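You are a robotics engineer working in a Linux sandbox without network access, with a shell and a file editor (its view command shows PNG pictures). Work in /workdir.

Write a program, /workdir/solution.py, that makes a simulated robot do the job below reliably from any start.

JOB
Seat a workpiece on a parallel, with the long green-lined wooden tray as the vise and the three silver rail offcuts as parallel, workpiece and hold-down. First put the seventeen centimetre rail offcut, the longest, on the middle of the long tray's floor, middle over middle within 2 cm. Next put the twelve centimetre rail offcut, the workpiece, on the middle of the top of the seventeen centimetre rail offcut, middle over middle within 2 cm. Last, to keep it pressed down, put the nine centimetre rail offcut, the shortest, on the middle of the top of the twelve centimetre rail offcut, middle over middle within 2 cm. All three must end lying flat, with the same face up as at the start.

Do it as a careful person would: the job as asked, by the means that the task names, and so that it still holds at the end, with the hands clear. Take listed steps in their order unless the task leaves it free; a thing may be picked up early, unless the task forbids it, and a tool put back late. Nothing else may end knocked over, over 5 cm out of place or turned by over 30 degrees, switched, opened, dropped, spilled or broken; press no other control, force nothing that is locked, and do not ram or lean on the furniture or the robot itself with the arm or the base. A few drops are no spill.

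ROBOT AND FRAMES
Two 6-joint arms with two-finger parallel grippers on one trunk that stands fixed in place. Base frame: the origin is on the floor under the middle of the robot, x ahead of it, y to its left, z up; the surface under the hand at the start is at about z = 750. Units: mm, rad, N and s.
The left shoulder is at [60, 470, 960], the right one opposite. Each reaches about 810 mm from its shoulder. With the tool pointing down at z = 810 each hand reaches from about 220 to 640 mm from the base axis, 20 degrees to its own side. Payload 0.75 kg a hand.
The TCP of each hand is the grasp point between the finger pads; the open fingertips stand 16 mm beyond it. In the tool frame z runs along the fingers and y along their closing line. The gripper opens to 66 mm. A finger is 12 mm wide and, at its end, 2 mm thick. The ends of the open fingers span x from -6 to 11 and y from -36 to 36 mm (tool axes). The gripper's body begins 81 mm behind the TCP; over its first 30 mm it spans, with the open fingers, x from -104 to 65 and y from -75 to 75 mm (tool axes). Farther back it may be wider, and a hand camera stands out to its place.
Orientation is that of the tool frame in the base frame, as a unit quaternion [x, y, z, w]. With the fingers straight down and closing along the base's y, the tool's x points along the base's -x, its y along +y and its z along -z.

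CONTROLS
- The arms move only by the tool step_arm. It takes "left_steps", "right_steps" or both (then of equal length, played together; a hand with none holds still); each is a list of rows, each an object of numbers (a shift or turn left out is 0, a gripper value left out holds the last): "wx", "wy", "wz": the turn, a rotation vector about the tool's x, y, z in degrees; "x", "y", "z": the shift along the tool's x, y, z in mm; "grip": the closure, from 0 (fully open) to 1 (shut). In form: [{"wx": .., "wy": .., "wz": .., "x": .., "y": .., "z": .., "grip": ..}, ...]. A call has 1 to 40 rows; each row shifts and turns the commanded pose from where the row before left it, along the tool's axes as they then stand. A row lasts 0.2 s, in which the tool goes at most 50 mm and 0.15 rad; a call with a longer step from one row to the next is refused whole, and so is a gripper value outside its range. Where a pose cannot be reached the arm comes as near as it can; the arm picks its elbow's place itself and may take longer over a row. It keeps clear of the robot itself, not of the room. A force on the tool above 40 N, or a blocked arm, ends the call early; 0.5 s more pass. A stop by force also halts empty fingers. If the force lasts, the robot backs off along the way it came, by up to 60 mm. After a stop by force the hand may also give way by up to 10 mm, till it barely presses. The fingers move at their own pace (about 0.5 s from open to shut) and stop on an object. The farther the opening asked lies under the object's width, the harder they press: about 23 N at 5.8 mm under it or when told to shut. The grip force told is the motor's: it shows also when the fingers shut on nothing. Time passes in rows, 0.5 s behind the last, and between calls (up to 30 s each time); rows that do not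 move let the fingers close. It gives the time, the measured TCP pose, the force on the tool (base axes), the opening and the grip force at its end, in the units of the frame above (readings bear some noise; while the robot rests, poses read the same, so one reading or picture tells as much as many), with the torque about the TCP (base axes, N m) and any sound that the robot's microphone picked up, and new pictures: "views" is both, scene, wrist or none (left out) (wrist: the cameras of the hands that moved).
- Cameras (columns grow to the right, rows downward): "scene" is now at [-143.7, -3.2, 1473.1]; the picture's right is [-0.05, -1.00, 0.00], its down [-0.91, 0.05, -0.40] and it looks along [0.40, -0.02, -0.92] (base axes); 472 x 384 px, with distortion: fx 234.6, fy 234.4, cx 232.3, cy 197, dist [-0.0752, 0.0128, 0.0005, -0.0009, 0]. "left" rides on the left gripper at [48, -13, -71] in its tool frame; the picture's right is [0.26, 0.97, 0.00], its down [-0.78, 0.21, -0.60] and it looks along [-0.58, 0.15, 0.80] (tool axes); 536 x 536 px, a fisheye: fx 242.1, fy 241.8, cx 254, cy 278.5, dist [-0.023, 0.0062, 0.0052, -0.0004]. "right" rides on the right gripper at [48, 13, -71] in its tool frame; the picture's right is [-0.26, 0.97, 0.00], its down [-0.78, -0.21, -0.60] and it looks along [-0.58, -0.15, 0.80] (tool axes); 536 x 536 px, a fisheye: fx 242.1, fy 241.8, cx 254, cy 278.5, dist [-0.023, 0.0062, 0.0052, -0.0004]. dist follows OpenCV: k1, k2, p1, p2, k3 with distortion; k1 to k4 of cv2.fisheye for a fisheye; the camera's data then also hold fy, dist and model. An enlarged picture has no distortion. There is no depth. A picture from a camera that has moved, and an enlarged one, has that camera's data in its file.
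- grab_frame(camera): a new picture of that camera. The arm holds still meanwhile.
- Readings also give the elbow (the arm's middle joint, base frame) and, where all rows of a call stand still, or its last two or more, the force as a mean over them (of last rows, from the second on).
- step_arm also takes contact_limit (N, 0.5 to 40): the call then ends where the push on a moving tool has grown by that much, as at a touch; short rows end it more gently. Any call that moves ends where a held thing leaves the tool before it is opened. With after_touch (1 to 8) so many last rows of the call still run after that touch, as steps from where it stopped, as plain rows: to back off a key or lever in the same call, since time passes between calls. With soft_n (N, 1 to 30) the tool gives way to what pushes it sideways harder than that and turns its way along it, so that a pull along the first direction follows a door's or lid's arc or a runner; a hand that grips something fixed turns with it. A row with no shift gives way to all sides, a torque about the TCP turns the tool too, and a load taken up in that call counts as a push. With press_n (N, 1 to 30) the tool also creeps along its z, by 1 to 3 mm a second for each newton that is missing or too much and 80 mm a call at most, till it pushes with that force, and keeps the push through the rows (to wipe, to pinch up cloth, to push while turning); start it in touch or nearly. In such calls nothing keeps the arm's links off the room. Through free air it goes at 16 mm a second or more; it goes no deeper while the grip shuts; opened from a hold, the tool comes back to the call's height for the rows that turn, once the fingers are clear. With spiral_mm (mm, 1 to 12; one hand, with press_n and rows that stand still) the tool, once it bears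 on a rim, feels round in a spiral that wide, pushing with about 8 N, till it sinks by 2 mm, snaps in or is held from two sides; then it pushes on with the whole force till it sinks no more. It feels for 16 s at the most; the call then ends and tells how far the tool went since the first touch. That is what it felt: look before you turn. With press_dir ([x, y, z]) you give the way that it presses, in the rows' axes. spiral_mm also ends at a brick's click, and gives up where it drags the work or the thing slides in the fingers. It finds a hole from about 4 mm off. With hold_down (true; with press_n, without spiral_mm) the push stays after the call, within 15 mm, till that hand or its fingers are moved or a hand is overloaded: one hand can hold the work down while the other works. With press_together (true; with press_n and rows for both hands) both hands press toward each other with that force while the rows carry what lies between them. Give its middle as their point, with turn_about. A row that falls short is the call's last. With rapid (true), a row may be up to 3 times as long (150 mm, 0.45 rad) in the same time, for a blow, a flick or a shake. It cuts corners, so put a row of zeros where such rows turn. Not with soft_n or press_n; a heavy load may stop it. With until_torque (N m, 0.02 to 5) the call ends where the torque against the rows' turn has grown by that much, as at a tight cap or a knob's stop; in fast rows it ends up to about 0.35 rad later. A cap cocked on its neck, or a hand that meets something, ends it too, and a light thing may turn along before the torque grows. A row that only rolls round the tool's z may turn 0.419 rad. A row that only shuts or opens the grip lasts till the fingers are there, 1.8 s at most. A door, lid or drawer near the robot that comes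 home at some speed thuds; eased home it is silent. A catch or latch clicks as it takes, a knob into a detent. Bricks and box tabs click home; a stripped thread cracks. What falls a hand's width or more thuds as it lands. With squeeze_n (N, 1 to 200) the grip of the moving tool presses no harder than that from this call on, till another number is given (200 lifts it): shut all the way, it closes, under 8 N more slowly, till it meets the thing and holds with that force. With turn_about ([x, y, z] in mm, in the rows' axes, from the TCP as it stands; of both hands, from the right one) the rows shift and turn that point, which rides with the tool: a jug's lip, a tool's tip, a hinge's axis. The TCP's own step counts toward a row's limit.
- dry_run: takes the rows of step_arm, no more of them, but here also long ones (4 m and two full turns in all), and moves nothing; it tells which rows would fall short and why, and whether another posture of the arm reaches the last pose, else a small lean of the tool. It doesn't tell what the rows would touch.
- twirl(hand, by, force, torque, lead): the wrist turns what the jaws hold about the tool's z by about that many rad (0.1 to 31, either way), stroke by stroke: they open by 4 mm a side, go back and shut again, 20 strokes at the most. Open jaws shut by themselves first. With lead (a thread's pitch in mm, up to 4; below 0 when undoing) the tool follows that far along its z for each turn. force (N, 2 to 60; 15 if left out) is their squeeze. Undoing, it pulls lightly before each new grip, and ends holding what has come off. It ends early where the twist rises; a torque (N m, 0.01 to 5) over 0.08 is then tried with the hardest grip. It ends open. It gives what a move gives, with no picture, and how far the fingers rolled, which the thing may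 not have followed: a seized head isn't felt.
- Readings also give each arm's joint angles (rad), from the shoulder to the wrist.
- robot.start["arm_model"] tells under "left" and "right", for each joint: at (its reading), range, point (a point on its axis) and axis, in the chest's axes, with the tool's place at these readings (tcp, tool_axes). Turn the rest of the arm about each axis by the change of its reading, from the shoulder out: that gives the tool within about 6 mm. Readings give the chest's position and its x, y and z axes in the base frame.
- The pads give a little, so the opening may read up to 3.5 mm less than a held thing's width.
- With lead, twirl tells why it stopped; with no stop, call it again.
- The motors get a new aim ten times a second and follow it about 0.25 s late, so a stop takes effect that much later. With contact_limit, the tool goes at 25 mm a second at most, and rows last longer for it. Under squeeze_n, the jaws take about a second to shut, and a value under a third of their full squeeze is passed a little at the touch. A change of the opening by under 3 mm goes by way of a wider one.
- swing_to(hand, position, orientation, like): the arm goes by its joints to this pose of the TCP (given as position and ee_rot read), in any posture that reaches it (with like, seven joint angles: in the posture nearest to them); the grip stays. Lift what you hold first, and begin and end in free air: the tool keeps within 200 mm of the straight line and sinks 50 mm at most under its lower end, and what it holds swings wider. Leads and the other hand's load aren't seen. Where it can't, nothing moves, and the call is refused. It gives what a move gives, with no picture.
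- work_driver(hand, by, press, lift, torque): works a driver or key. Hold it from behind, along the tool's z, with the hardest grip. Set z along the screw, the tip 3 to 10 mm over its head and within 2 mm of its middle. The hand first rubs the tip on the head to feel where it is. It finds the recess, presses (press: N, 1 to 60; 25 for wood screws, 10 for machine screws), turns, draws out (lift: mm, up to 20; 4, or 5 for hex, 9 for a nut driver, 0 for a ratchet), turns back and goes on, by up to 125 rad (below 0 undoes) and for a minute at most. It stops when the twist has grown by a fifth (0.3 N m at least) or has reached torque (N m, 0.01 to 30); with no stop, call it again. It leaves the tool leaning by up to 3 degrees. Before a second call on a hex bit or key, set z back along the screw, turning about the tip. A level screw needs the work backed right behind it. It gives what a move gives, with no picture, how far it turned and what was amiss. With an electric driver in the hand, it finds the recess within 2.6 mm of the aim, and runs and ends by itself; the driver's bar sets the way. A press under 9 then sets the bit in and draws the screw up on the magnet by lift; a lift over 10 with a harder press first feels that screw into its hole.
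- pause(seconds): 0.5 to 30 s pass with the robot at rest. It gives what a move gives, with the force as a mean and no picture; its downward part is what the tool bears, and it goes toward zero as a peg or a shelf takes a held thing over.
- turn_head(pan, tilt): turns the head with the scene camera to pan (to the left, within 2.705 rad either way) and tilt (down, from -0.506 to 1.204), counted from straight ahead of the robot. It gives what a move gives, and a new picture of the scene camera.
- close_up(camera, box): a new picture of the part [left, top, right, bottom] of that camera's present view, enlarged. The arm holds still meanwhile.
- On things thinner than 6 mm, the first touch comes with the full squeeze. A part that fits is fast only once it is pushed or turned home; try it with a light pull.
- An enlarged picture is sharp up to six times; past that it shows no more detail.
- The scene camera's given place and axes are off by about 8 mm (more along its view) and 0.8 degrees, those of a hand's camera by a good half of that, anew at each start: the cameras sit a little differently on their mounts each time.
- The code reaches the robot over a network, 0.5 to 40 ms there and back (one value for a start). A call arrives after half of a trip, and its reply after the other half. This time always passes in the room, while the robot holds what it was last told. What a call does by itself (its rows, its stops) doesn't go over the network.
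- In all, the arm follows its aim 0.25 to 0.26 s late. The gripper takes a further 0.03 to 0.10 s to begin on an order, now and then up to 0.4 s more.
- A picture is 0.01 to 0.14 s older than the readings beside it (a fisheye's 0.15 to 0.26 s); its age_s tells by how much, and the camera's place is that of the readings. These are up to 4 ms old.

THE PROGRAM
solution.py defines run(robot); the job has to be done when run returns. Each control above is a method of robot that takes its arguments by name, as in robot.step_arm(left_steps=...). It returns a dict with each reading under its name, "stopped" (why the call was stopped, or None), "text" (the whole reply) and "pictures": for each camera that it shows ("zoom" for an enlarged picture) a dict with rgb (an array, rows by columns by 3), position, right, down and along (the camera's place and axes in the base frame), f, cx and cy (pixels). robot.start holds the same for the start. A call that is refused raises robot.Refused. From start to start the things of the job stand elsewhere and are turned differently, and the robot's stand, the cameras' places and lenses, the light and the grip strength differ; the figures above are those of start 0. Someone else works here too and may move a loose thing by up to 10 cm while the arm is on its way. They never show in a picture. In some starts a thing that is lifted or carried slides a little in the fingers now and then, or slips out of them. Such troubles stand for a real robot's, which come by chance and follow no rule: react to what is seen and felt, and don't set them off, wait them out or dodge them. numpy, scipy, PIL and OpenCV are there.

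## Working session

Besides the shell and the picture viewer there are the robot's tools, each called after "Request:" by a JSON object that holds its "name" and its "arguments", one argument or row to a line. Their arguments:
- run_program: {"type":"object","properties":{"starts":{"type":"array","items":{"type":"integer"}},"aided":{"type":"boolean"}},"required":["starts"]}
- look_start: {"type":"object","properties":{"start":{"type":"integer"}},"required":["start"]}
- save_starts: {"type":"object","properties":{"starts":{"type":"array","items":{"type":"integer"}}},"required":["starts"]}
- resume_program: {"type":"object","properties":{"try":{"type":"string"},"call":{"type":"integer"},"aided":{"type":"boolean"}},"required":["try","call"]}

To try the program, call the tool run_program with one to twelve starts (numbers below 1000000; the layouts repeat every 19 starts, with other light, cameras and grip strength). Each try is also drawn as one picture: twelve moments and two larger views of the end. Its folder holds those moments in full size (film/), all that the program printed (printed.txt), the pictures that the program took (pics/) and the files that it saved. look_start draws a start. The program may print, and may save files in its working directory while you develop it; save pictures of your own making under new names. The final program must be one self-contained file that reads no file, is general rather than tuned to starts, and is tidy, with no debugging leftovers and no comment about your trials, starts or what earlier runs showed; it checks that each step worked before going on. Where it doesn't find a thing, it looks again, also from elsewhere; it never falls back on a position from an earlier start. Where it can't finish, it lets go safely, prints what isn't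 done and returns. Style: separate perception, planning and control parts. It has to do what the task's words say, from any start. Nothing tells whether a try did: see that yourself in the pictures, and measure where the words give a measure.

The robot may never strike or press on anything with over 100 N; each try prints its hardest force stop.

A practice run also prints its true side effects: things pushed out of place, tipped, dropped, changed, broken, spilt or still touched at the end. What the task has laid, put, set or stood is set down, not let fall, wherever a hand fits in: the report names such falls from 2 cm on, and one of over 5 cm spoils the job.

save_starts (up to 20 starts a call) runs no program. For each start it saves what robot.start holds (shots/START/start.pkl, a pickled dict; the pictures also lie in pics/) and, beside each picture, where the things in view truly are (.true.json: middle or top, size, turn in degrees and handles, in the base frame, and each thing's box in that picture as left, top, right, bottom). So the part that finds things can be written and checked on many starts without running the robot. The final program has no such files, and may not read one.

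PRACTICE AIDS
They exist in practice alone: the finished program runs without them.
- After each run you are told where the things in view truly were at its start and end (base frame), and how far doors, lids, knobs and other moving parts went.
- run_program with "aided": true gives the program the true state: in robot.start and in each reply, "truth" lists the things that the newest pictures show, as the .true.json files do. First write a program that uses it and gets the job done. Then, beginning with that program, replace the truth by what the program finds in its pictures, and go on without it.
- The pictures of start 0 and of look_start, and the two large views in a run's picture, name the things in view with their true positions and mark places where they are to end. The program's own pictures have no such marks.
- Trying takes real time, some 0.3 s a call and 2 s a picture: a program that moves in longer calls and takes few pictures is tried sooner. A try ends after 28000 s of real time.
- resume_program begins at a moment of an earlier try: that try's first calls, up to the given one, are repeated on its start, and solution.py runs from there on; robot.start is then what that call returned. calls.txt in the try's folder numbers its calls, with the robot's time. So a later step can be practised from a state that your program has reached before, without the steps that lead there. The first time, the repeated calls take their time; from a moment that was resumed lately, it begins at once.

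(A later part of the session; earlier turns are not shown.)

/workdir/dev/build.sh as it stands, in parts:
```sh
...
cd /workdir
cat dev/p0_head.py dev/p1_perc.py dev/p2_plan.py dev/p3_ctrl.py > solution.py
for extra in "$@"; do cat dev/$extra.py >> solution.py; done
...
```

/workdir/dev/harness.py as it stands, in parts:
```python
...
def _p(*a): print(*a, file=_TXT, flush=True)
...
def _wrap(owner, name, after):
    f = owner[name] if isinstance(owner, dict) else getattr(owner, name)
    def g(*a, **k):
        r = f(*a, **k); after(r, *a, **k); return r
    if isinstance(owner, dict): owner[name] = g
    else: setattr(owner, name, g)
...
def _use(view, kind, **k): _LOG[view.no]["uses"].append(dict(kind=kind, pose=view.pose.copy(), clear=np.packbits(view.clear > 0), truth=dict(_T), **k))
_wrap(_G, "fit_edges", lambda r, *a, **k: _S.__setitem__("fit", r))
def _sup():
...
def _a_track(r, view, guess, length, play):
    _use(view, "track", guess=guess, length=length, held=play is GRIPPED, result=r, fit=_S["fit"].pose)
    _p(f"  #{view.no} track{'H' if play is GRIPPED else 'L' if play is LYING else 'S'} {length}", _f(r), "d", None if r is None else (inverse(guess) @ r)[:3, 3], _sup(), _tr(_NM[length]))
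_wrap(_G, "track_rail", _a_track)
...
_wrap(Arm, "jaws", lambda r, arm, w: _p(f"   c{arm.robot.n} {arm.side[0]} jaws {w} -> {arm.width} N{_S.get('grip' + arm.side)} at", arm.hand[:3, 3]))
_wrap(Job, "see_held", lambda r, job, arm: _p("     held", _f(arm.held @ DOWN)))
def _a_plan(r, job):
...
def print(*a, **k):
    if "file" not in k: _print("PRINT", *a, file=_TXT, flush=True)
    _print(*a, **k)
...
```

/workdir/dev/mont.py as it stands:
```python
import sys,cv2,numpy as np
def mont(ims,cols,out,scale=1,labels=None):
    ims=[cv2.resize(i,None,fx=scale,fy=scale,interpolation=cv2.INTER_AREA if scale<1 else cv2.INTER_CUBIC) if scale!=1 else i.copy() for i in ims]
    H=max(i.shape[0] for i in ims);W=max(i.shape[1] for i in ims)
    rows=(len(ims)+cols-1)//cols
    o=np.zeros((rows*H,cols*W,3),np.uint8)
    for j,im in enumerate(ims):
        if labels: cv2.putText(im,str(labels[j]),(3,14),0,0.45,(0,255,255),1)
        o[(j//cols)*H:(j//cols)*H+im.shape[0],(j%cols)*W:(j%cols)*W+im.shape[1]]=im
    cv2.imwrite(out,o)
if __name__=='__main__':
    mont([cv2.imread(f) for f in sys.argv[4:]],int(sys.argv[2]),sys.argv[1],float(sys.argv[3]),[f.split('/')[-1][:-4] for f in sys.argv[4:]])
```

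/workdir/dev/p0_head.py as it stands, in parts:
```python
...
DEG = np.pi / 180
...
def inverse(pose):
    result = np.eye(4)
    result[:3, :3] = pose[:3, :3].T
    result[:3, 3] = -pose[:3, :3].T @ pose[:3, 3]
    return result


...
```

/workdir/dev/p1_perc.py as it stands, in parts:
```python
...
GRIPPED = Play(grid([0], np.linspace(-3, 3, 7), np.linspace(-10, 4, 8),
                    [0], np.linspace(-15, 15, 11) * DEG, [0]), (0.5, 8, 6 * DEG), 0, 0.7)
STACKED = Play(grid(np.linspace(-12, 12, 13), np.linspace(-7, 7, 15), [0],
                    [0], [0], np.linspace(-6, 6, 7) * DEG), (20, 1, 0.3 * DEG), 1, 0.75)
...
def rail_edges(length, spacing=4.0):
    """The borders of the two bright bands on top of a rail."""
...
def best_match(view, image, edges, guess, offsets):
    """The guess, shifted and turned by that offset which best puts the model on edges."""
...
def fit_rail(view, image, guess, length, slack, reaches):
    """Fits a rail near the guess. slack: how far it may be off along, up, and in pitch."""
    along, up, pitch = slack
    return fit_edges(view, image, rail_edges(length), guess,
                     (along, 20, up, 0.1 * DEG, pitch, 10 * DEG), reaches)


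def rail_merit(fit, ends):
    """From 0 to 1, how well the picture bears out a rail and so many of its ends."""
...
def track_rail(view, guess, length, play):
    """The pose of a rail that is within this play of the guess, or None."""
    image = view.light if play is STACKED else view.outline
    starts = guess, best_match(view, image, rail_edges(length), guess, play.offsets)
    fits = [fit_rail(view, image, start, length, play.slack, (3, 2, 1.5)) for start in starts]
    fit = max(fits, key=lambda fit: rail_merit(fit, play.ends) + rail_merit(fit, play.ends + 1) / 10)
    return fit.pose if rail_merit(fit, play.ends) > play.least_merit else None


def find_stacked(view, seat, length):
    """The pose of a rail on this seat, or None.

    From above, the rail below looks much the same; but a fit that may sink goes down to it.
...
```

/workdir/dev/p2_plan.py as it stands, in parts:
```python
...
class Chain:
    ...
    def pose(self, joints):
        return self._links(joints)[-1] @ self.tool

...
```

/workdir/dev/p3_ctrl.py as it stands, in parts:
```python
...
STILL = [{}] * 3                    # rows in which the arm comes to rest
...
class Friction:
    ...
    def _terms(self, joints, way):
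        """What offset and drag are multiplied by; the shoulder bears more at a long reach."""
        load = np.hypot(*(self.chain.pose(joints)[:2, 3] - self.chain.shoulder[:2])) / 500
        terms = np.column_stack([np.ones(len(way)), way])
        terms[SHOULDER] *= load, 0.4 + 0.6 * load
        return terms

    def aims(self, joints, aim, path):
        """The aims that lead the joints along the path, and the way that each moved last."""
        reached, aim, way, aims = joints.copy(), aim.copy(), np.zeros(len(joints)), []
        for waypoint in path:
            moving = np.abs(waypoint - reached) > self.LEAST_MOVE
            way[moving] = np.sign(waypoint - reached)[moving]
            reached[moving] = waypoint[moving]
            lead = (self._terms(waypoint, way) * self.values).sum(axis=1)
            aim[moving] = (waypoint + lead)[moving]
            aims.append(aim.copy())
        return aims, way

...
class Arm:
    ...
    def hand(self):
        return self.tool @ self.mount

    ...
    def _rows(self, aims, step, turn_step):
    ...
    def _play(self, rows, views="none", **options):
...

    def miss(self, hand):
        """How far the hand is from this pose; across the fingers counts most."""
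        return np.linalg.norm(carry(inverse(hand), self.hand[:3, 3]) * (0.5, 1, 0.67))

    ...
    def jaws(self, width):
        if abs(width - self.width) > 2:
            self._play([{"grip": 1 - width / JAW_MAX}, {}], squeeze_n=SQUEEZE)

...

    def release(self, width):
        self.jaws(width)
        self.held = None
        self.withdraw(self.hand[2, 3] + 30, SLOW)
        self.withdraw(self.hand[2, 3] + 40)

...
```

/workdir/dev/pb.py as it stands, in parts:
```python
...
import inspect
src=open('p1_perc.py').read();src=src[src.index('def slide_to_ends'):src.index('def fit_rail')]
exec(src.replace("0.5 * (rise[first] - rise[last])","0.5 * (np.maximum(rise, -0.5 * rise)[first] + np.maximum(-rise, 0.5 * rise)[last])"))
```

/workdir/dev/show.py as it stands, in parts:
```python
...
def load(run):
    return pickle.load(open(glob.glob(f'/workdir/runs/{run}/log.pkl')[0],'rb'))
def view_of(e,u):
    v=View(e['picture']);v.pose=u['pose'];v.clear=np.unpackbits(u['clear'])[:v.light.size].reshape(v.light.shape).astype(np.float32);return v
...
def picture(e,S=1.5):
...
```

View /workdir/dev/a.png

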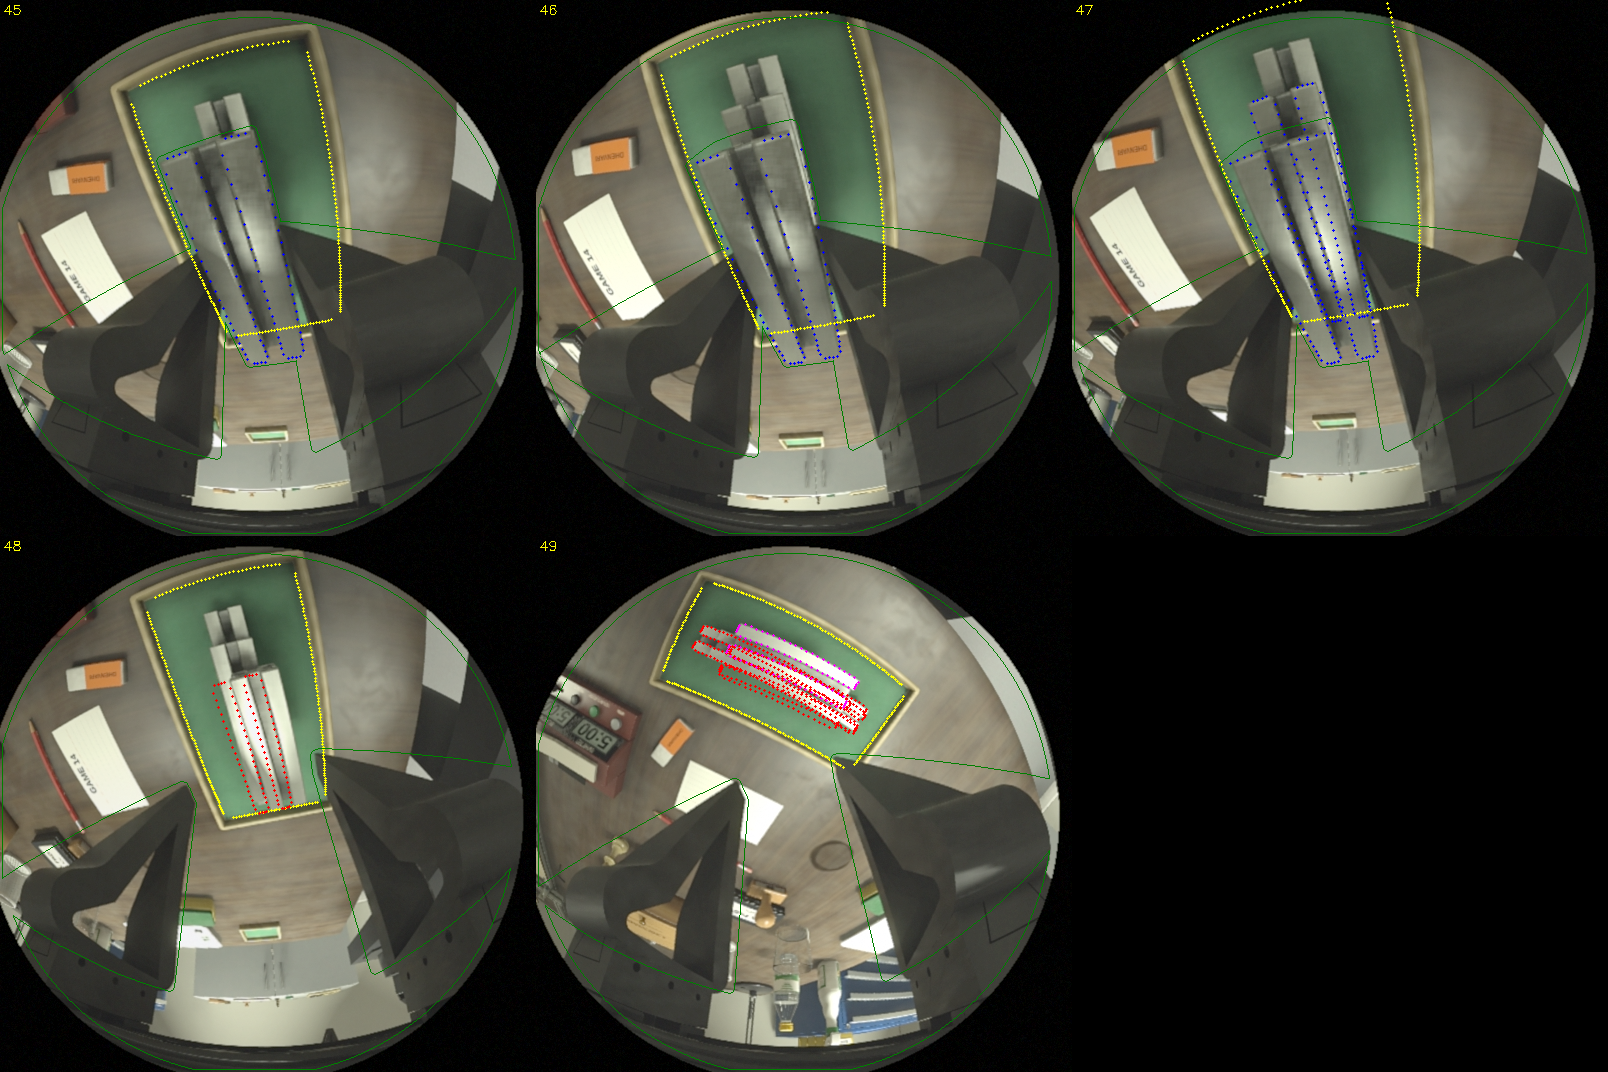

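```bash
cd /workdir/dev && cat > t21.py <<'E'
from show import *
from multiprocessing import Pool
cv2.setNumThreads(1)
NM={170:'seventeen',120:'twelve',90:'nine'}
runs=sorted(p.split('/')[-2] for p in glob.glob('/workdir/runs/0*/log.pkl') if p.split('/')[-2]>='012')
def one(run):
    L=load(run);out=[];prev=None
    for i,e in enumerate(L):
        us=[u for u in e['uses'] if u.get('held')]
        if not us or any(u['kind']=='find' for u in e['uses']): prev=None;continue
        u=us[0];v=view_of(e,u);l=u['length'];T=u['truth'].get(NM[l])
        cam=inverse(v.pose);true=T['centre'][2]-e['picture']['position'][2]
        if prev is None:
            if u['result'] is not None: prev=(cam@u['result'],true)
            continue
        g=v.pose@prev[0]
        f0=fit_rail(v,v.outline,g,l,(0.1,0.1,0.05*DEG),(1.5,))
        st=g,best_match(v,v.outline,rail_edges(l),g,GRIPPED.offsets)
        f1=max((fit_rail(v,v.outline,s,l,GRIPPED.slack,(3,2,1.5)) for s in st),key=lambda f:rail_merit(f,0)+.1*rail_merit(f,1))
        d=inverse(g)@f1.pose
        out.append((run,i,l,d[2,3],np.degrees(d[2,0]),true-prev[1],*(f.support[k] for f in (f0,f1) for k in ('side','slot','front','back'))))
    return out
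with Pool(2) as p: R=sum(p.map(one,runs,1),[])
print(len(R))
np.set_printoptions(precision=2,suppress=True,linewidth=200)
for r in R:
    if abs(r[3])>2.2 or abs(r[4])>2.5 or .6*r[6]+.4*r[7]<.75: print(*r[:3],'dz %.1f dp %.1f truedz %.1f'%r[3:6],np.array(r[6:10]),np.array(r[10:]))
E
python t21.py; cd ../runs; python - <<'E'
import glob,re,numpy as np
for pat in ('017*','018*','019*'):
    A=[]
    for f in glob.glob(pat+'/trace.txt'):
        L=open(f).read().split('\n')
        for i,l in enumerate(L):
            if 'jaws 54' in l:
                z=lambda s:np.array(list(map(float,re.search(r'at \[(.*?)\]',s)[1].split())))
                j=i-1
                while 'feel' in L[j]: j-=1
                h=next(float(re.search(r'held \[(.*?)\]',L[k])[1].split()[2]) for k in range(j,0,-1) if 'held [' in L[k])
                lv=round((z(L[i-1])[2]-h-767.5)/25)
                m=next((re.search(r' d \[(.*?)\]',L[k]) for k in range(i,i+8) if 'trackS' in L[k]),None)
                A.append((i-1-j,z(L[i-1])[2]-h-767.5-25*lv,*(z(l)-z(L[i-1])),abs(float(m[1].split()[1])) if m else np.nan))
    A=np.array(A);np.set_printoptions(precision=1,suppress=True)
    print(pat,len(A),'steps',A[:,0].mean().round(1),'depth',np.percentile(A[:,1],[0,50,100]),'sink at release',np.percentile(A[:,4],[0,50,100]),'across',np.sort(A[:,5])[-6:])
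E
```

```text
257
012_start16 69 170 dz -2.7 dp -0.2 truedz -2.6 [0.9  0.97 0.   0.  ] [0.98 0.99 1.   0.  ]
012_start16 70 170 dz -2.5 dp -0.3 truedz -3.2 [0.92 0.97 0.   0.  ] [1.   0.98 1.   0.  ]
012_start16 71 170 dz -2.5 dp -0.3 truedz -2.7 [0.89 0.97 0.   0.  ] [1.   0.96 1.   0.  ]
012_start16 78 120 dz 2.3 dp -2.7 truedz 0.2 [0.9  0.98 1.   1.  ] [0.78 0.97 1.   1.  ]
012_start18 30 120 dz -5.2 dp 0.6 truedz -5.8 [0.48 0.93 0.   1.  ] [1.   0.97 1.   1.  ]
012_start18 44 120 dz -4.4 dp 0.1 truedz -3.0 [0.04 0.88 0.   0.  ] [0.97 1.   0.   1.  ]
012_start18 45 120 dz -4.4 dp 0.0 truedz -6.1 [0.03 0.84 0.   0.  ] [1.   0.98 0.   1.  ]
012_start18 46 120 dz -4.4 dp -0.0 truedz -4.6 [0.04 0.84 0.   0.  ] [1.   0.98 0.   1.  ]
012_start2 29 120 dz -1.2 dp -2.5 truedz -1.6 [0.63 0.9  0.   1.  ] [1.   0.97 1.   0.88]
013_start1 17 170 dz -3.4 dp 0.2 truedz -2.6 [0.74 0.95 0.   0.  ] [1. 1. 1. 0.]
013_start1 18 170 dz -3.2 dp 0.2 truedz -2.2 [0.81 0.95 0.   0.  ] [0.96 0.99 1.   0.  ]
013_start1 26 120 dz -3.0 dp 2.1 truedz -2.3 [0.42 0.19 0.   0.62] [1.   0.97 1.   1.  ]
013_start1 27 120 dz -3.7 dp 1.0 truedz -3.0 [0.33 0.28 0.   0.  ] [1. 1. 1. 1.]
013_start10 10 170 dz -0.8 dp 0.5 truedz -0.4 [0.64 0.88 1.   0.  ] [0.89 0.99 1.   0.  ]
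013_start10 11 170 dz 0.0 dp 0.4 truedz 0.1 [0.62 0.9  1.   0.  ] [1. 1. 1. 0.]
013_start16 17 170 dz -18.4 dp 0.0 truedz -18.0 [0.57 0.49 0.   0.  ] [1. 1. 1. 0.]
013_start16 18 170 dz -18.5 dp 0.5 truedz -17.8 [0.04 0.5  0.12 0.  ] [0.98 1.   0.   0.  ]
013_start16 19 170 dz -17.5 dp 0.6 truedz -19.2 [0.04 0.46 0.12 0.  ] [1.   0.98 0.5  0.  ]
013_start16 20 170 dz -17.6 dp 0.3 truedz -18.3 [0.02 0.51 0.29 0.  ] [1.   0.99 0.75 0.  ]
013_start16 26 120 dz -1.4 dp 0.6 truedz -0.4 [0.08 0.33 0.12 1.  ] [0.94 0.95 1.   1.  ]
013_start16 27 120 dz -5.0 dp -0.5 truedz -4.8 [0.14 0.29 0.62 0.75] [0.82 1.   1.   1.  ]
013_start16 28 120 dz -5.7 dp 0.1 truedz -6.2 [0.33 0.22 0.   0.25] [1. 1. 1. 1.]
013_start16 29 120 dz -5.8 dp 0.0 truedz -3.6 [0.26 0.2  0.62 0.5 ] [1. 1. 1. 1.]
013_start16 36 90 dz 1.3 dp -1.3 truedz 1.0 [0.65 0.5  0.86 1.  ] [1. 1. 1. 1.]
013_start17 20 120 dz 2.7 dp -3.0 truedz -0.2 [1. 1. 1. 1.] [1.   0.93 1.   1.  ]
013_start17 21 120 dz 2.4 dp -2.5 truedz 3.2 [0.82 1.   1.   1.  ] [0.94 0.91 1.   1.  ]
013_start3 17 120 dz -0.0 dp 0.0 truedz -0.6 [0.   0.45 1.   1.  ] [1. 1. 1. 1.]
013_start3 18 120 dz 0.3 dp -0.1 truedz -1.8 [0.   0.19 1.   1.  ] [1.   0.98 1.   1.  ]
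013_start3 19 120 dz 0.5 dp -0.3 truedz -1.6 [0.   0.22 1.   0.88] [1. 1. 1. 1.]
013_start3 38 90 dz 3.1 dp -3.0 truedz 0.4 [1.   1.   0.38 1.  ] [0.95 0.93 0.88 1.  ]
014_start13 10 170 dz -4.1 dp 0.5 truedz -2.9 [0.14 0.86 0.   0.  ] [1. 1. 1. 0.]
014_start13 11 170 dz -4.0 dp 0.4 truedz -4.5 [0.15 0.89 0.   0.  ] [1. 1. 1. 0.]
014_start13 12 170 dz -4.0 dp 0.4 truedz -4.0 [0.11 0.87 0.   0.  ] [1. 1. 1. 0.]
014_start13 77 90 dz -3.5 dp 0.5 truedz -4.5 [0.47 0.95 0.   0.  ] [1. 1. 1. 1.]
014_start13 78 90 dz -3.3 dp 0.3 truedz -6.6 [0.56 0.95 0.   0.  ] [1. 1. 1. 1.]
014_start13 79 90 dz -3.4 dp 0.3 truedz -6.1 [0.56 0.95 0.   0.  ] [1.   0.98 1.   1.  ]
014_start15 27 120 dz 2.9 dp -2.5 truedz 0.8 [0.97 0.96 1.   1.  ] [0.97 0.95 1.   1.  ]
014_start6 19 120 dz -0.1 dp -2.8 truedz 0.0 [0.67 1.   0.   0.75] [1.   0.91 1.   1.  ]
014_start6 28 90 dz -5.1 dp -1.5 truedz -8.9 [0.47 0.79 0.   0.  ] [0.82 1.   0.   0.  ]
014_start6 29 90 dz -4.9 dp -0.1 truedz -8.6 [0.33 0.49 0.5  0.  ] [0.94 1.   0.   1.  ]
017_start13 30 120 dz 2.6 dp 1.8 truedz 0.0 [0.89 0.98 0.   1.  ] [1.   1.   0.43 1.  ]
017_start14 10 170 dz -3.3 dp -2.3 truedz -0.7 [0.81 1.   0.   0.  ] [0.91 1.   0.   0.  ]
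017_start14 11 170 dz -2.9 dp -1.9 truedz 0.6 [0.91 0.99 0.   0.  ] [1.   0.99 0.   0.  ]
017_start14 12 170 dz -2.9 dp -1.9 truedz 0.2 [0.86 0.99 0.   0.  ] [1. 1. 0. 0.]
017_start14 28 120 dz 2.4 dp -2.4 truedz 1.1 [0.63 0.98 1.   1.  ] [0.97 1.   1.   1.  ]
017_start14 36 90 dz -4.9 dp 1.2 truedz -4.4 [0.43 0.95 0.   1.  ] [1.   0.98 1.   1.  ]
017_start14 37 90 dz -4.9 dp 1.1 truedz -4.6 [0.32 0.98 0.   1.  ] [1. 1. 1. 1.]
017_start15 12 170 dz -3.5 dp 0.1 truedz -7.7 [0.78 0.87 0.   0.  ] [1.   0.99 1.   1.  ]
017_start15 13 170 dz -3.4 dp -0.1 truedz -6.8 [0.82 0.87 0.   0.  ] [1. 1. 1. 1.]
017_start7 18 120 dz 2.5 dp -0.0 truedz -0.9 [0.97 0.91 0.   1.  ] [0.9  0.91 1.   1.  ]
017_start7 19 120 dz 3.2 dp -0.7 truedz 0.9 [1.   0.98 0.   1.  ] [0.97 0.98 1.   1.  ]
018_start13 55 90 dz -5.7 dp 1.2 truedz -4.7 [0.06 0.79 0.   0.  ] [1. 1. 0. 1.]
018_start13 56 90 dz -5.1 dp 2.1 truedz -7.8 [0.   0.83 0.   0.  ] [1. 1. 1. 1.]
018_start13 57 90 dz -5.1 dp 2.2 truedz -7.6 [0.   0.81 0.   0.  ] [1. 1. 1. 1.]
018_start21 69 120 dz -1.7 dp 3.0 truedz -21.3 [0.62 0.31 0.29 0.12] [0.54 0.53 0.67 0.  ]
018_start25 42 120 dz -3.3 dp 1.1 truedz -5.8 [0.7  0.98 0.   0.12] [1. 1. 1. 1.]
018_start25 43 120 dz -2.8 dp 0.3 truedz -6.3 [1.   0.98 0.   0.38] [1. 1. 1. 1.]
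018_start25 56 90 dz -2.5 dp 0.4 truedz -0.7 [0.71 1.   0.   1.  ] [1. 1. 1. 1.]
019_start13 10 170 dz -3.9 dp 0.4 truedz -3.5 [0.19 0.84 0.   0.  ] [1. 1. 1. 0.]
019_start13 11 170 dz -3.9 dp 0.3 truedz -4.5 [0.24 0.86 0.   0.  ] [0.98 1.   1.   0.  ]
019_start13 12 170 dz -3.8 dp 0.3 truedz -4.7 [0.19 0.87 0.   0.  ] [0.98 1.   1.   0.  ]
019_start13 21 120 dz -2.5 dp 0.5 truedz -0.7 [0.9  0.98 0.   0.88] [1. 1. 1. 1.]
019_start13 22 120 dz -2.5 dp 0.5 truedz -3.0 [0.93 1.   0.   0.88] [1. 1. 1. 1.]
019_start13 23 120 dz -2.7 dp 0.7 truedz -2.2 [0.9  0.98 0.   0.88] [1. 1. 1. 1.]
019_start13 31 90 dz -3.1 dp -0.9 truedz -3.1 [0.55 1.   0.   1.  ] [1.   0.98 0.   1.  ]
019_start13 32 90 dz -2.9 dp -0.9 truedz -3.3 [0.63 1.   0.   1.  ] [1. 1. 0. 1.]
019_start13 33 90 dz -3.0 dp -1.1 truedz -3.0 [0.63 1.   0.   1.  ] [1. 1. 0. 1.]
019_start15 19 120 dz -1.6 dp 0.3 truedz -4.7 [0.19 0.67 0.   1.  ] [1.   0.93 1.   1.  ]
019_start15 20 120 dz -2.9 dp 0.6 truedz -4.9 [0.48 0.76 0.   1.  ] [1.   0.98 1.   1.  ]
019_start21 10 170 dz -3.3 dp 0.4 truedz -5.4 [0.6  0.68 0.   0.  ] [0.98 0.99 1.   0.  ]
019_start21 11 170 dz -2.8 dp 0.1 truedz -5.0 [0.58 0.74 0.   0.  ] [1.   0.99 1.   0.  ]
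019_start21 20 120 dz -2.0 dp 2.1 truedz -2.7 [0.57 0.95 1.   0.5 ] [1.   0.96 1.   0.88]
019_start22 32 90 dz -2.2 dp 0.3 truedz -5.2 [0.75 1.   0.   1.  ] [1. 1. 1. 1.]
019_start22 39 90 dz -2.2 dp -2.8 truedz -3.0 [0.2  0.64 0.   1.  ] [1.   0.98 1.   1.  ]
019_start22 40 90 dz -1.8 dp -2.2 truedz -1.2 [0.15 0.48 0.   1.  ] [1. 1. 0. 1.]
019_start24 41 120 dz -2.4 dp 1.0 truedz -8.3 [0.85 0.95 0.   0.12] [0.97 1.   1.   1.  ]
019_start24 42 120 dz -2.6 dp 0.4 truedz -8.8 [0.88 0.97 0.   0.12] [1. 1. 0. 1.]
019_start25 16 170 dz -2.8 dp -0.0 truedz -3.5 [0.96 0.97 0.   0.  ] [0.94 0.99 1.   0.  ]
019_start25 17 170 dz -2.2 dp -0.3 truedz -3.7 [0.96 1.   0.   0.  ] [0.98 1.   1.   0.  ]
019_start25 25 120 dz 4.0 dp -1.3 truedz 1.4 [0.97 0.97 0.   1.  ] [1.   0.86 1.   1.  ]
019_start25 46 90 dz 4.2 dp -4.8 truedz -1.3 [1.   0.98 1.   0.75] [0.78 0.93 1.   0.75]
017* 16 steps 4.7 depth [-1.3 -0.1  3.9] sink at release [-5.1 -1.7  0.5] across [1.4 1.7 1.7 1.8 3.  nan]
018* 15 steps 4.7 depth [-1.6 -0.7  4. ] sink at release [-4.9 -0.7  0.4] across [1.2 1.2 1.5 1.8 2.8 4.8]
019* 19 steps 4.6 depth [-2.2  0.4  8.6] sink at release [-5.1 -0.9  0.2] across [1.1 1.1 1.8 1.9 5.3 nan]
```

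```bash
cd /workdir/dev && python - <<'E'
def sub(f,a,b):
    s=open(f).read();assert s.count(a)==1,(f,a,s.count(a));open(f,'w').write(s.replace(a,b))
sub('p1_perc.py','''    """The pose of a rail that is within this play of the guess, or None."""
    image = view.light if play is STACKED else view.outline
    starts = guess, best_match(view, image, rail_edges(length), guess, play.offsets)
    fits = [fit_rail(view, image, start, length, play.slack, (3, 2, 1.5)) for start in starts]
    fit = max(fits, key=lambda fit: rail_merit(fit, play.ends) + rail_merit(fit, play.ends + 1) / 10)
    return fit.pose if rail_merit(fit, play.ends) > play.least_merit else None
''','''    """The pose of a rail that is within this play of the guess, or None.

    A fit may be drawn to the edge of a rail beneath, so the guess itself competes too.
    """
    image = view.light if play is STACKED else view.outline
    match = best_match(view, image, rail_edges(length), guess, play.offsets)
    fits = [fit_rail(view, image, start, length, play.slack, reaches)
            for start, reaches in ((guess, (3, 2, 1.5)), (match, (3, 2, 1.5)), (guess, ()))]
    best = max(fits, key=lambda fit: 10 * rail_merit(fit, play.ends) + rail_merit(fit, play.ends + 1))
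    return best.pose if rail_merit(best, play.ends) > play.least_merit else None
''')
sub('p3_ctrl.py','''    def aims(self, joints, aim, path):
''','''    def lead(self, joints, way):
        return (self._terms(joints, way) * self.values).sum(axis=1)

    def aims(self, joints, aim, path):
''')
sub('p3_ctrl.py','''            lead = (self._terms(waypoint, way) * self.values).sum(axis=1)
            aim[moving] = (waypoint + lead)[moving]
''','''            aim[moving] = (waypoint + self.lead(waypoint, way))[moving]
''')
sub('p3_ctrl.py','''    def miss(self, hand):
''','''    def relax(self):
        """Takes the aim back to where the hand is, so that it presses on nothing."""
        aim = self.joints + self.friction.lead(self.joints, np.zeros(len(self.joints)))
        rows, self.aim = self._rows([aim], 48, 0.145), aim
        self._play(rows + STILL)

    def miss(self, hand):
''')
sub('p3_ctrl.py','''    def release(self, width):
        self.jaws(width)
''','''    def release(self, width):
        self.relax()
        self.jaws(width)
''')
sub('harness.py','''_wrap(Job, "see_held"''','''_wrap(Arm, "relax", lambda r, arm: _p(f"   c{arm.robot.n} {arm.side[0]} relax at", arm.hand[:3, 3]))
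_wrap(Job, "see_held"''')
sub('harness.py','''    _use(view, "track", guess=guess, length=length, held=play is GRIPPED, result=r, fit=_S["fit"].pose)
''','''    _S["fit"] = next((f for f in _S["fits"][-3:] if f.pose is r), _S["fits"][-2])
    _use(view, "track", guess=guess, length=length, held=play is GRIPPED, result=r, fit=_S["fit"].pose)
''')
sub('harness.py','''_wrap(_G, "fit_edges", lambda r, *a, **k: _S.__setitem__("fit", r))''','''_wrap(_G, "fit_edges", lambda r, *a, **k: _S.update(fit=r, fits=_S.get("fits", [])[-2:] + [r]))''')
E
grep -v '^   [cd]' ../runs/018_start35/trace.txt | sed 's/\.0,/,/g; s/\.0\]/]/g; s/  */ /g' | cut -c1-140 | grep -A26 "^DROP 170"
```

```text
DROP 170 d -1 at [-73.7 65.9 51. ] h0.3 p0.3 true [270, -133, 779] -2.0
PRINT Setback: test drop.
 #14 tray [329.3 -50.6 755. ] h95.7 p0.0 tilt [-0.6 3.8] rise -3.7 si0.74/1.00 en1.00/0.81 true [330, -50, 758] 0.0
 #14 trackS 170 None d None si0.00/1.0 sl0.00/1.0 fr0.00/1.0 ba0.38/1.0 true [270, -133, 779] -2.0
 #14 find [170] 
 #15 tray [326.7 -44.4 755. ] h95.8 p0.0 tilt [-0.6 4.2] rise -3.1 si0.74/1.00 en0.96/0.75 true [330, -50, 758] 0.0
 #15 trackS 170 None d None si0.00/1.0 sl0.00/1.0 fr0.00/1.0 ba0.12/1.0 true [270, -133, 779] -2.0
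 #15 find [170] 
 #16 tray None si0.67/0.99 en0.00/0.98 true [330, -50, 758] 0.0
 #16 tray [328.3 -54.8 755. ] h95.6 p0.0 tilt [-0.1 4. ] rise -3.8 si0.82/0.91 en1.00/0.83 true [330, -50, 758] 0.0
 #16 trackS 170 None d None si0.00/1.0 sl0.00/1.0 fr0.00/1.0 ba0.25/1.0 true [270, -133, 779] -2.0
 #16 find [170] 
 #17 find [170] 170 [ 270. -132. 779.6] h93.8 p1.5 true [270, -133, 779] -2.0
PLAN 170 right pitch 0 lean 0 [ 270. -132. 779.6] h-86.2 p0.0 -> [328.3 -54.8 767.5] h-84.4 p0.0
 #18 find [170] 170 [ 262.6 -117.2 778.2] h94.8 p-1.6 true [270, -133, 779] -2.0
 #19 find [170] 170 [ 264. -116.8 778.2] h94.5 p-0.6 true [270, -133, 779] -2.0
 #20 find [170] 170 [ 264.3 -116.5 777.7] h94.8 p-0.8 true [270, -133, 779] -2.0
 #21 find [170] 
 #21 trackH 170 [ 264.5 -116.4 777.7] h-85.1 p0.5 d [-0.1 0.2 0.1] si0.99/0.9 sl1.00/0.9 fr1.00/1.0 ba0.00/0.0 true [270, -133, 779] -2.0
 #22 trackH 170 [ 262.7 -117.6 801.1] h-84.9 p0.7 d [-0. -0.3 -0.2] si1.00/0.5 sl0.99/0.9 fr1.00/0.6 ba0.00/0.0 true [268, -133, 802] -2.0
 held [ 3.3 -0.3 7.7] h-0.2 p0.3
 #23 trackH 170 [324.9 -34.9 803.1] h-84.4 p0.1 d [ 0. -0.2 -0. ] si1.00/0.5 sl1.00/0.9 fr1.00/0.6 ba0.00/0.0 true [331, -50, 804] -1.0 TILT
 held [ 3.3 -0.5 7.7] h-0.4 p0.3
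 #23 tray None si0.95/0.53 en0.00/0.16 true [330, -50, 758] 0.0
 #23 tray None si1.00/0.53 en1.00/0.02 true [330, -50, 758] 0.0
PRINT Setback: the tray is not where it was.
 #25 tray [321.3 -53.8 758.9] h90.7 p0.0 si0.74/1.00 en0.88/1.00 true [330, -50, 758] 0.0
```

```bash
cd /workdir/dev && python show.py 018_start35 1.0 14 22 23; for r in 20 24; do grep -v '^   [cd]' ../runs/018_start$r/trace.txt | sed 's/\.0,/,/g; s/\.0\]/]/g; s/  */ /g' | cut -c1-130 | grep -A14 "^DROP 90" | grep -v "find \[90\] $"; done; grep -v '^   [cd]' ../runs/018_start23/trace.txt | sed 's/\.0,/,/g; s/\.0\]/]/g; s/  */ /g' | cut -c1-130 | grep -A24 "^DROP 120"
```

```text
DROP 90 d 75 at [85.5 -2.9 82.5] h179.2 p-0.2 true [355, 58, 797] 179.0 TILT44
PRINT Setback: test drop.
 #61 tray [327.2 -25.6 755. ] h90.7 p0.0 tilt [-4.2 -3.9] rise -9.4 si0.92/1.00 en0.91/0.86 true [333, -27, 758] -180.0
 #61 trackS 90 None d None si0.00/1.0 sl1.00/1.0 fr0.12/1.0 ba1.00/1.0 true [355, 58, 797] 179.0 TILT44
 #61 trackS 120 [328.9 -26.9 792.8] h89.8 p-0.0 d [-2.9 -0.8 0.3] si0.91/1.0 sl0.98/1.0 fr0.25/1.0 ba1.00/1.0 true [336, -29, 793]
 #62 tray [335.7 -29.3 755. ] h86.7 p0.0 tilt [-0.1 1.2] rise 2.5 si0.85/1.00 en0.76/0.91 true [333, -27, 758] -180.0
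PRINT Setback: the rail is not where it was.
 #65 tray [326.9 -26.1 755. ] h91.3 p0.0 tilt [-4.5 -3.9] rise -9.0 si0.95/1.00 en0.94/0.83 true [333, -27, 758] -180.0
 #65 trackS 90 None d None si0.00/1.0 sl1.00/1.0 fr0.00/1.0 ba1.00/1.0 true [355, 58, 797] 179.0 TILT44
 #65 trackS 120 [328.9 -26.7 792.8] h90.6 p-0.0 d [-2.3 -1.2 0.3] si0.97/1.0 sl1.00/1.0 fr0.00/1.0 ba1.00/1.0 true [336, -29, 793]
DROP 90 d 42 at [50.2 -1.5 83.3] h179.2 p-0.2 true [373, 79, 797] 4.0 TILT46
PRINT Setback: test drop.
 #42 tray [376.3 -9.1 755. ] h94.7 p0.0 tilt [-0.3 -1.1] rise -2.3 si1.00/0.99 en0.77/0.94 true [380, -7, 758] -176.0
 #42 trackS 90 None d None si0.12/1.0 sl0.86/1.0 fr0.38/1.0 ba1.00/1.0 true [373, 79, 797] 4.0 TILT46
 #42 trackS 120 [378. -9.3 792.5] h94.0 p-0.0 d [-0.6 -0.9 -0. ] si0.98/1.0 sl0.88/1.0 fr0.25/1.0 ba1.00/1.0 true [382, -7, 793] -
 #43 tray [378.6 -2.7 755. ] h93.7 p0.0 tilt [ 0.3 -2.1] rise -2.6 si1.00/0.99 en0.78/0.94 true [380, -7, 758] -176.0
PRINT Setback: the rail is not where it was.
 #46 tray [375.6 -9.4 755. ] h94.7 p0.0 tilt [-0.4 -0.9] rise -2.4 si1.00/0.99 en0.77/0.89 true [380, -7, 758] -176.0
 #46 trackS 90 None d None si0.05/1.0 sl0.95/1.0 fr0.50/1.0 ba1.00/1.0 true [373, 79, 797] 4.0 TILT46
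 #46 trackS 120 [377.4 -9.5 792.3] h94.0 p-0.0 d [-0.6 -1. -0.2] si0.98/1.0 sl0.98/1.0 fr0.50/1.0 ba1.00/1.0 true [382, -7, 793] -
DROP 120 d 117 at [-121.6 -0.7 56. ] h0.6 p-0.1 true [384, -192, 774] -116.0 TILT19
PRINT Setback: test drop.
 #32 tray [367.9 -44.3 755. ] h88.9 p0.0 tilt [-1.9 0.8] rise 1.6 si1.00/0.99 en0.88/0.88 true [376, -50, 758] -1.0
 #32 trackS 120 None d None si0.43/1.0 sl0.72/1.0 fr1.00/1.0 ba0.12/1.0 true [384, -192, 774] -116.0 TILT19
 #32 trackS 170 [368.9 -45.1 767.9] h89.3 p-0.0 d [-0.7 -1.1 0.4] si1.00/1.0 sl0.78/1.0 fr1.00/1.0 ba1.00/1.0 true [377, -51, 768]
 #33 find [120] 
 #34 find [120] 
PRINT Setback: the rail is not where it was.
 #35 tray [366.1 -43.8 755. ] h88.9 p0.0 tilt [-1.8 1.2] rise 1.7 si1.00/1.00 en0.87/0.84 true [376, -50, 758] -1.0
 #35 trackS 120 None d None si0.29/1.0 sl0.76/1.0 fr1.00/1.0 ba0.12/1.0 true [384, -192, 774] -116.0 TILT19
 #35 trackS 170 [367.4 -44.8 767.8] h89.3 p-0.0 d [-1. -1.3 0.3] si1.00/1.0 sl0.82/1.0 fr1.00/1.0 ba1.00/1.0 true [377, -51, 768] 
 #37 find [120, 90] 90 [257.2 190.8 779. ] h0.7 p-0.1 true [267, 185, 763] -90.0
 #38 find [120] 
 #39 find [120] 
 #40 fingers [ 1.6 1.4 -1.6]
 #40 find [120] 
 #41 find [120] 
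 #42 find [120] 
 #43 find [120] 
 #44 find [120] 
 #45 find [120] 
PRINT Setback: the 120 mm rail is nowhere to be seen.
 #46 tray [366.8 -43.8 755. ] h88.9 p0.0 tilt [-1.8 1. ] rise 1.7 si1.00/1.00 en0.84/0.80 true [376, -50, 758] -1.0
 #46 trackS 120 None d None si0.21/1.0 sl0.74/1.0 fr1.00/1.0 ba0.12/1.0 true [384, -192, 774] -116.0 TILT19
 #46 trackS 170 [367.9 -44.9 767.8] h89.3 p-0.0 d [-1. -1.2 0.3] si1.00/1.0 sl0.80/1.0 fr1.00/1.0 ba1.00/1.0 true [377, -51, 768] 
```

View /workdir/dev/a.png

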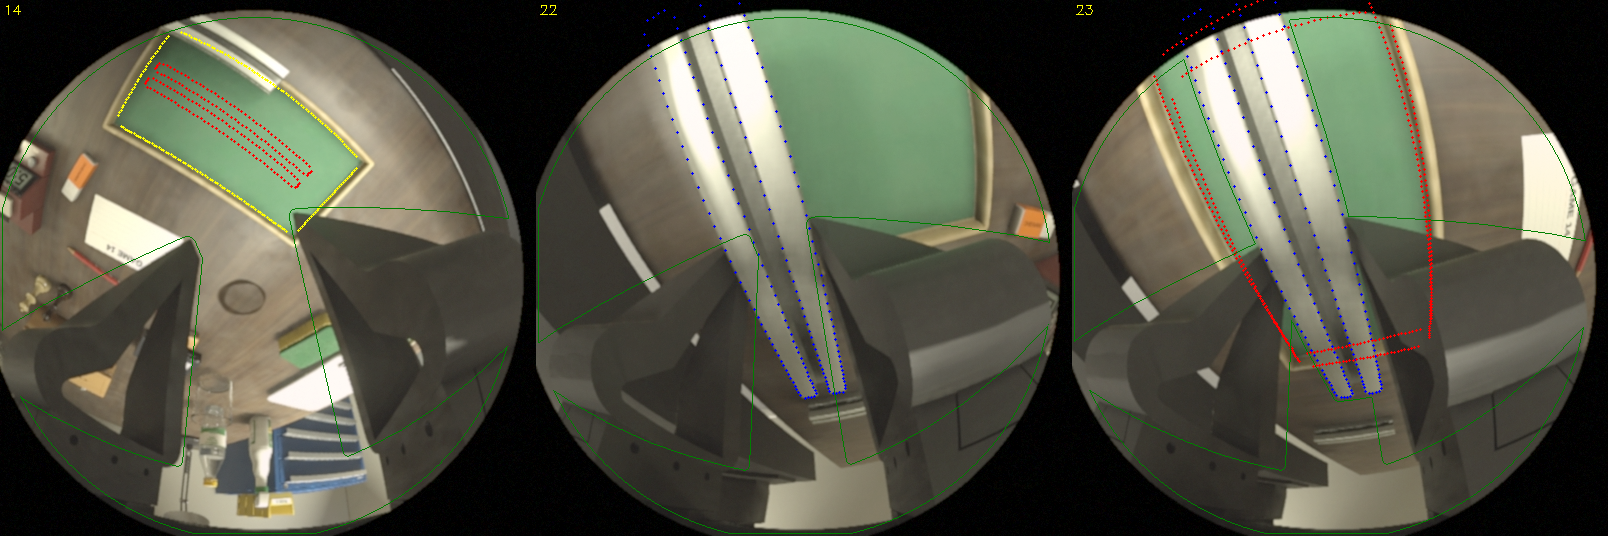

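```bash
cd /workdir/dev && cat > raw.py <<'E'
# raw.py SCALE run:pic ... : unmarked pictures
from show import *
S=float(sys.argv[1]);ims=[];names=[];C={}
for a in sys.argv[2:]:
    r,i=a.split(':');L=C.setdefault(r,None) or load(r);C[r]=L
    ims.append(picture(dict(picture=L[int(i)]['picture'],uses=[]),S)[:int(330*S)]);names.append(a)
mont(ims,min(len(ims),max(1,int(1700/(536*S)))),'/workdir/dev/a.png',1,names)
E
python raw.py 1.05 018_start20:61 018_start20:63 018_start24:42 018_start24:44 018_start23:33 018_start21:28; grep -v '^   [cd]' ../runs/018_start21/trace.txt | sed 's/\.0,/,/g; s/\.0\]/]/g; s/  */ /g' | cut -c1-130 | sed -n '/STOPPED/,$p' | grep -v "find \[[0-9, ]*\] $" | head -40
```

```text
 STOPPED step_arm stopped in row 30 (right hand): the held thing left the tool; the comm [299.4, 399.8, 1026.4] [482.3, -84.5, 823
PRINT Setback: the right arm was stopped (stopped in row 30 (right hand): the held thing left the tool; the commanded pose is now 
 #27 tray [488.8 -14.8 755. ] h89.0 p0.0 tilt [1.5 2.9] rise -6.0 si1.00/1.00 en0.61/1.00 true [491, -25, 758] -2.0
 #27 trackS 120 None d None si0.29/1.0 sl0.60/1.0 fr0.12/1.0 ba0.50/1.0 true [480, -131, 784] -175.0 TILT15
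 #27 trackS 170 [486.9 -1.4 767.6] h88.1 p-0.0 d [13.3 2.1 0.1] si0.93/1.0 sl0.85/1.0 fr1.00/1.0 ba0.25/1.0 true [489, -11, 768] 1
 #27 find [120] 120 [ 481.4 -120.2 778.6] h93.8 p9.1 true [480, -131, 784] -175.0 TILT15
 #28 tray [488.3 -14.5 755. ] h88.9 p0.0 tilt [1.3 3.1] rise -5.0 si1.00/1.00 en0.61/1.00 true [491, -25, 758] -2.0
 #28 trackS 120 None d None si0.50/1.0 sl0.36/1.0 fr0.38/1.0 ba0.00/1.0 true [480, -131, 784] -175.0 TILT15
 #28 trackS 170 [486.4 -0.7 767.6] h88.1 p-0.0 d [13.7 2.1 0.1] si0.88/1.0 sl0.46/1.0 fr1.00/1.0 ba0.00/1.0 true [489, -11, 768] 1
 #28 find [120] 120 [ 484. -123. 772.7] h92.8 p8.6 true [480, -131, 784] -175.0 TILT15
 #29 tray [491.5 -16.4 755. ] h88.8 p0.0 tilt [1.4 2.4] rise -5.6 si1.00/0.95 en0.64/0.92 true [491, -25, 758] -2.0
 #29 trackS 120 None d None si0.03/1.0 sl1.00/1.0 fr0.00/1.0 ba0.62/1.0 true [480, -131, 784] -175.0 TILT15
 #29 trackS 170 [489.1 -2.3 767.8] h87.9 p-0.0 d [14.1 2.7 0.3] si0.94/1.0 sl0.87/1.0 fr1.00/1.0 ba0.25/1.0 true [489, -11, 768] 1
 #31 find [170, 120, 90] 90 [417.9 184.4 777.1] h-0.2 p-0.1 true [432, 181, 763] -90.0; 120 [ 493.3 -132.6 760.7] h80.8 p-0.0 true
PRINT Setback: the rail is not where it was.
 #36 tray [489.8 -13.2 755. ] h89.0 p0.0 tilt [2. 2.5] rise -7.0 si1.00/1.00 en0.61/1.00 true [491, -25, 758] -2.0
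 #36 trackS 120 None d None si0.28/1.0 sl0.74/1.0 fr0.00/1.0 ba0.38/1.0 true [480, -131, 784] -175.0 TILT15
 #36 trackS 170 [487.7 0. 767.6] h87.9 p0.0 d [13.2 2.3 0.1] si0.85/1.0 sl0.98/1.0 fr1.00/1.0 ba0.12/1.0 true [489, -11, 768] 128.
 #37 tray [489. -14.2 755. ] h88.9 p0.0 tilt [1.5 2.9] rise -5.4 si1.00/1.00 en0.64/1.00 true [491, -25, 758] -2.0
 #37 trackS 120 None d None si0.48/1.0 sl0.48/1.0 fr0.00/1.0 ba0.38/1.0 true [480, -131, 784] -175.0 TILT15
 #37 trackS 170 [487. -0.8 767.6] h87.9 p-0.0 d [13.4 2.2 0.1] si0.88/1.0 sl0.48/1.0 fr1.00/1.0 ba0.00/1.0 true [489, -11, 768] 12
 #38 tray [492.5 -16.2 755. ] h88.8 p0.0 tilt [1.5 2. ] rise -6.0 si1.00/0.94 en0.64/0.92 true [491, -25, 758] -2.0
 #38 trackS 120 None d None si0.05/1.0 sl1.00/1.0 fr0.00/1.0 ba0.75/1.0 true [480, -131, 784] -175.0 TILT15
 #38 trackS 170 [489.9 -2.2 767.9] h87.8 p0.0 d [13.9 2.9 0.4] si0.94/1.0 sl0.88/1.0 fr1.00/1.0 ba0.25/1.0 true [489, -11, 768] 12
 #38 find [170] 170 [492.7 18.2 756.8] h85.9 p-10.5 true [489, -11, 768] 128.0 TILT90
 #39 fingers [ 5.5 -0.4 -5.5]
 #39 tray [485. -19.4 755. ] h87.6 p0.0 tilt [-2.1 1. ] rise -1.1 si1.00/1.00 en0.78/1.00 true [491, -25, 758] -2.0
 #41 find [170] 170 [481.1 -5.5 770.9] h87.1 p1.5 true [489, -11, 768] 128.0 TILT90
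 #43 tray [476.5 -19.4 764.9] h87.8 p0.0 si1.00/1.00 en0.72/1.00 true [491, -25, 758] -2.0
PLAN 170 left pitch 30 lean 0 [481.1 -5.5 770.9] h-92.9 p0.0 -> [381.3 15.1 762.5] h-92.4 p0.0
 #46 find [170] 170 [486.5 -4.5 766.7] h85.3 p-2.4 true [489, -11, 768] 128.0 TILT90
 #47 trackL 170 [487.1 -10.9 765.2] h-94.0 p0.1 d [ 6.4 1.2 -1.4] si0.96/1.0 sl0.96/1.0 fr0.88/1.0 ba0.00/1.0 true [489, -11, 768]
 #48 trackL 170 [487. -9.7 765.9] h-94.1 p0.6 d [-1.3 -0.2 0.6] si0.91/1.0 sl0.88/1.0 fr0.50/1.0 ba0.00/0.0 true [489, -11, 768] 1
 #49 trackH 170 [487.9 -9.7 764.9] h-93.7 p-0.0 d [-0. 0.9 -1. ] si0.89/0.9 sl0.95/0.9 fr0.62/1.0 ba0.00/0.0 true [489, -11, 768] 
 #50 trackH 170 [489.3 -10.2 803.8] h-93.2 p0.2 d [ 0. 0.4 -0.5] si1.00/0.5 sl0.94/0.9 fr0.86/0.9 ba0.00/0.0 true [490, -12, 807] 
 held [4. 0.4 8.2] h-0.5 p-29.8
 #51 trackH 170 [379.9 17.4 803. ] h-92.8 p-0.3 d [ 0. -0.3 0.3] si0.97/0.5 sl0.92/0.9 fr1.00/0.8 ba0.00/0.0 true [381, 15, 805] 7
 held [3.9 0.1 8. ] h-0.2 p-29.8
 #51 tray None si1.00/0.26 en0.00/0.00 true [491, -25, 758] -2.0
 #51 tray None si0.00/0.05 en0.00/0.39 true [491, -25, 758] -2.0
```

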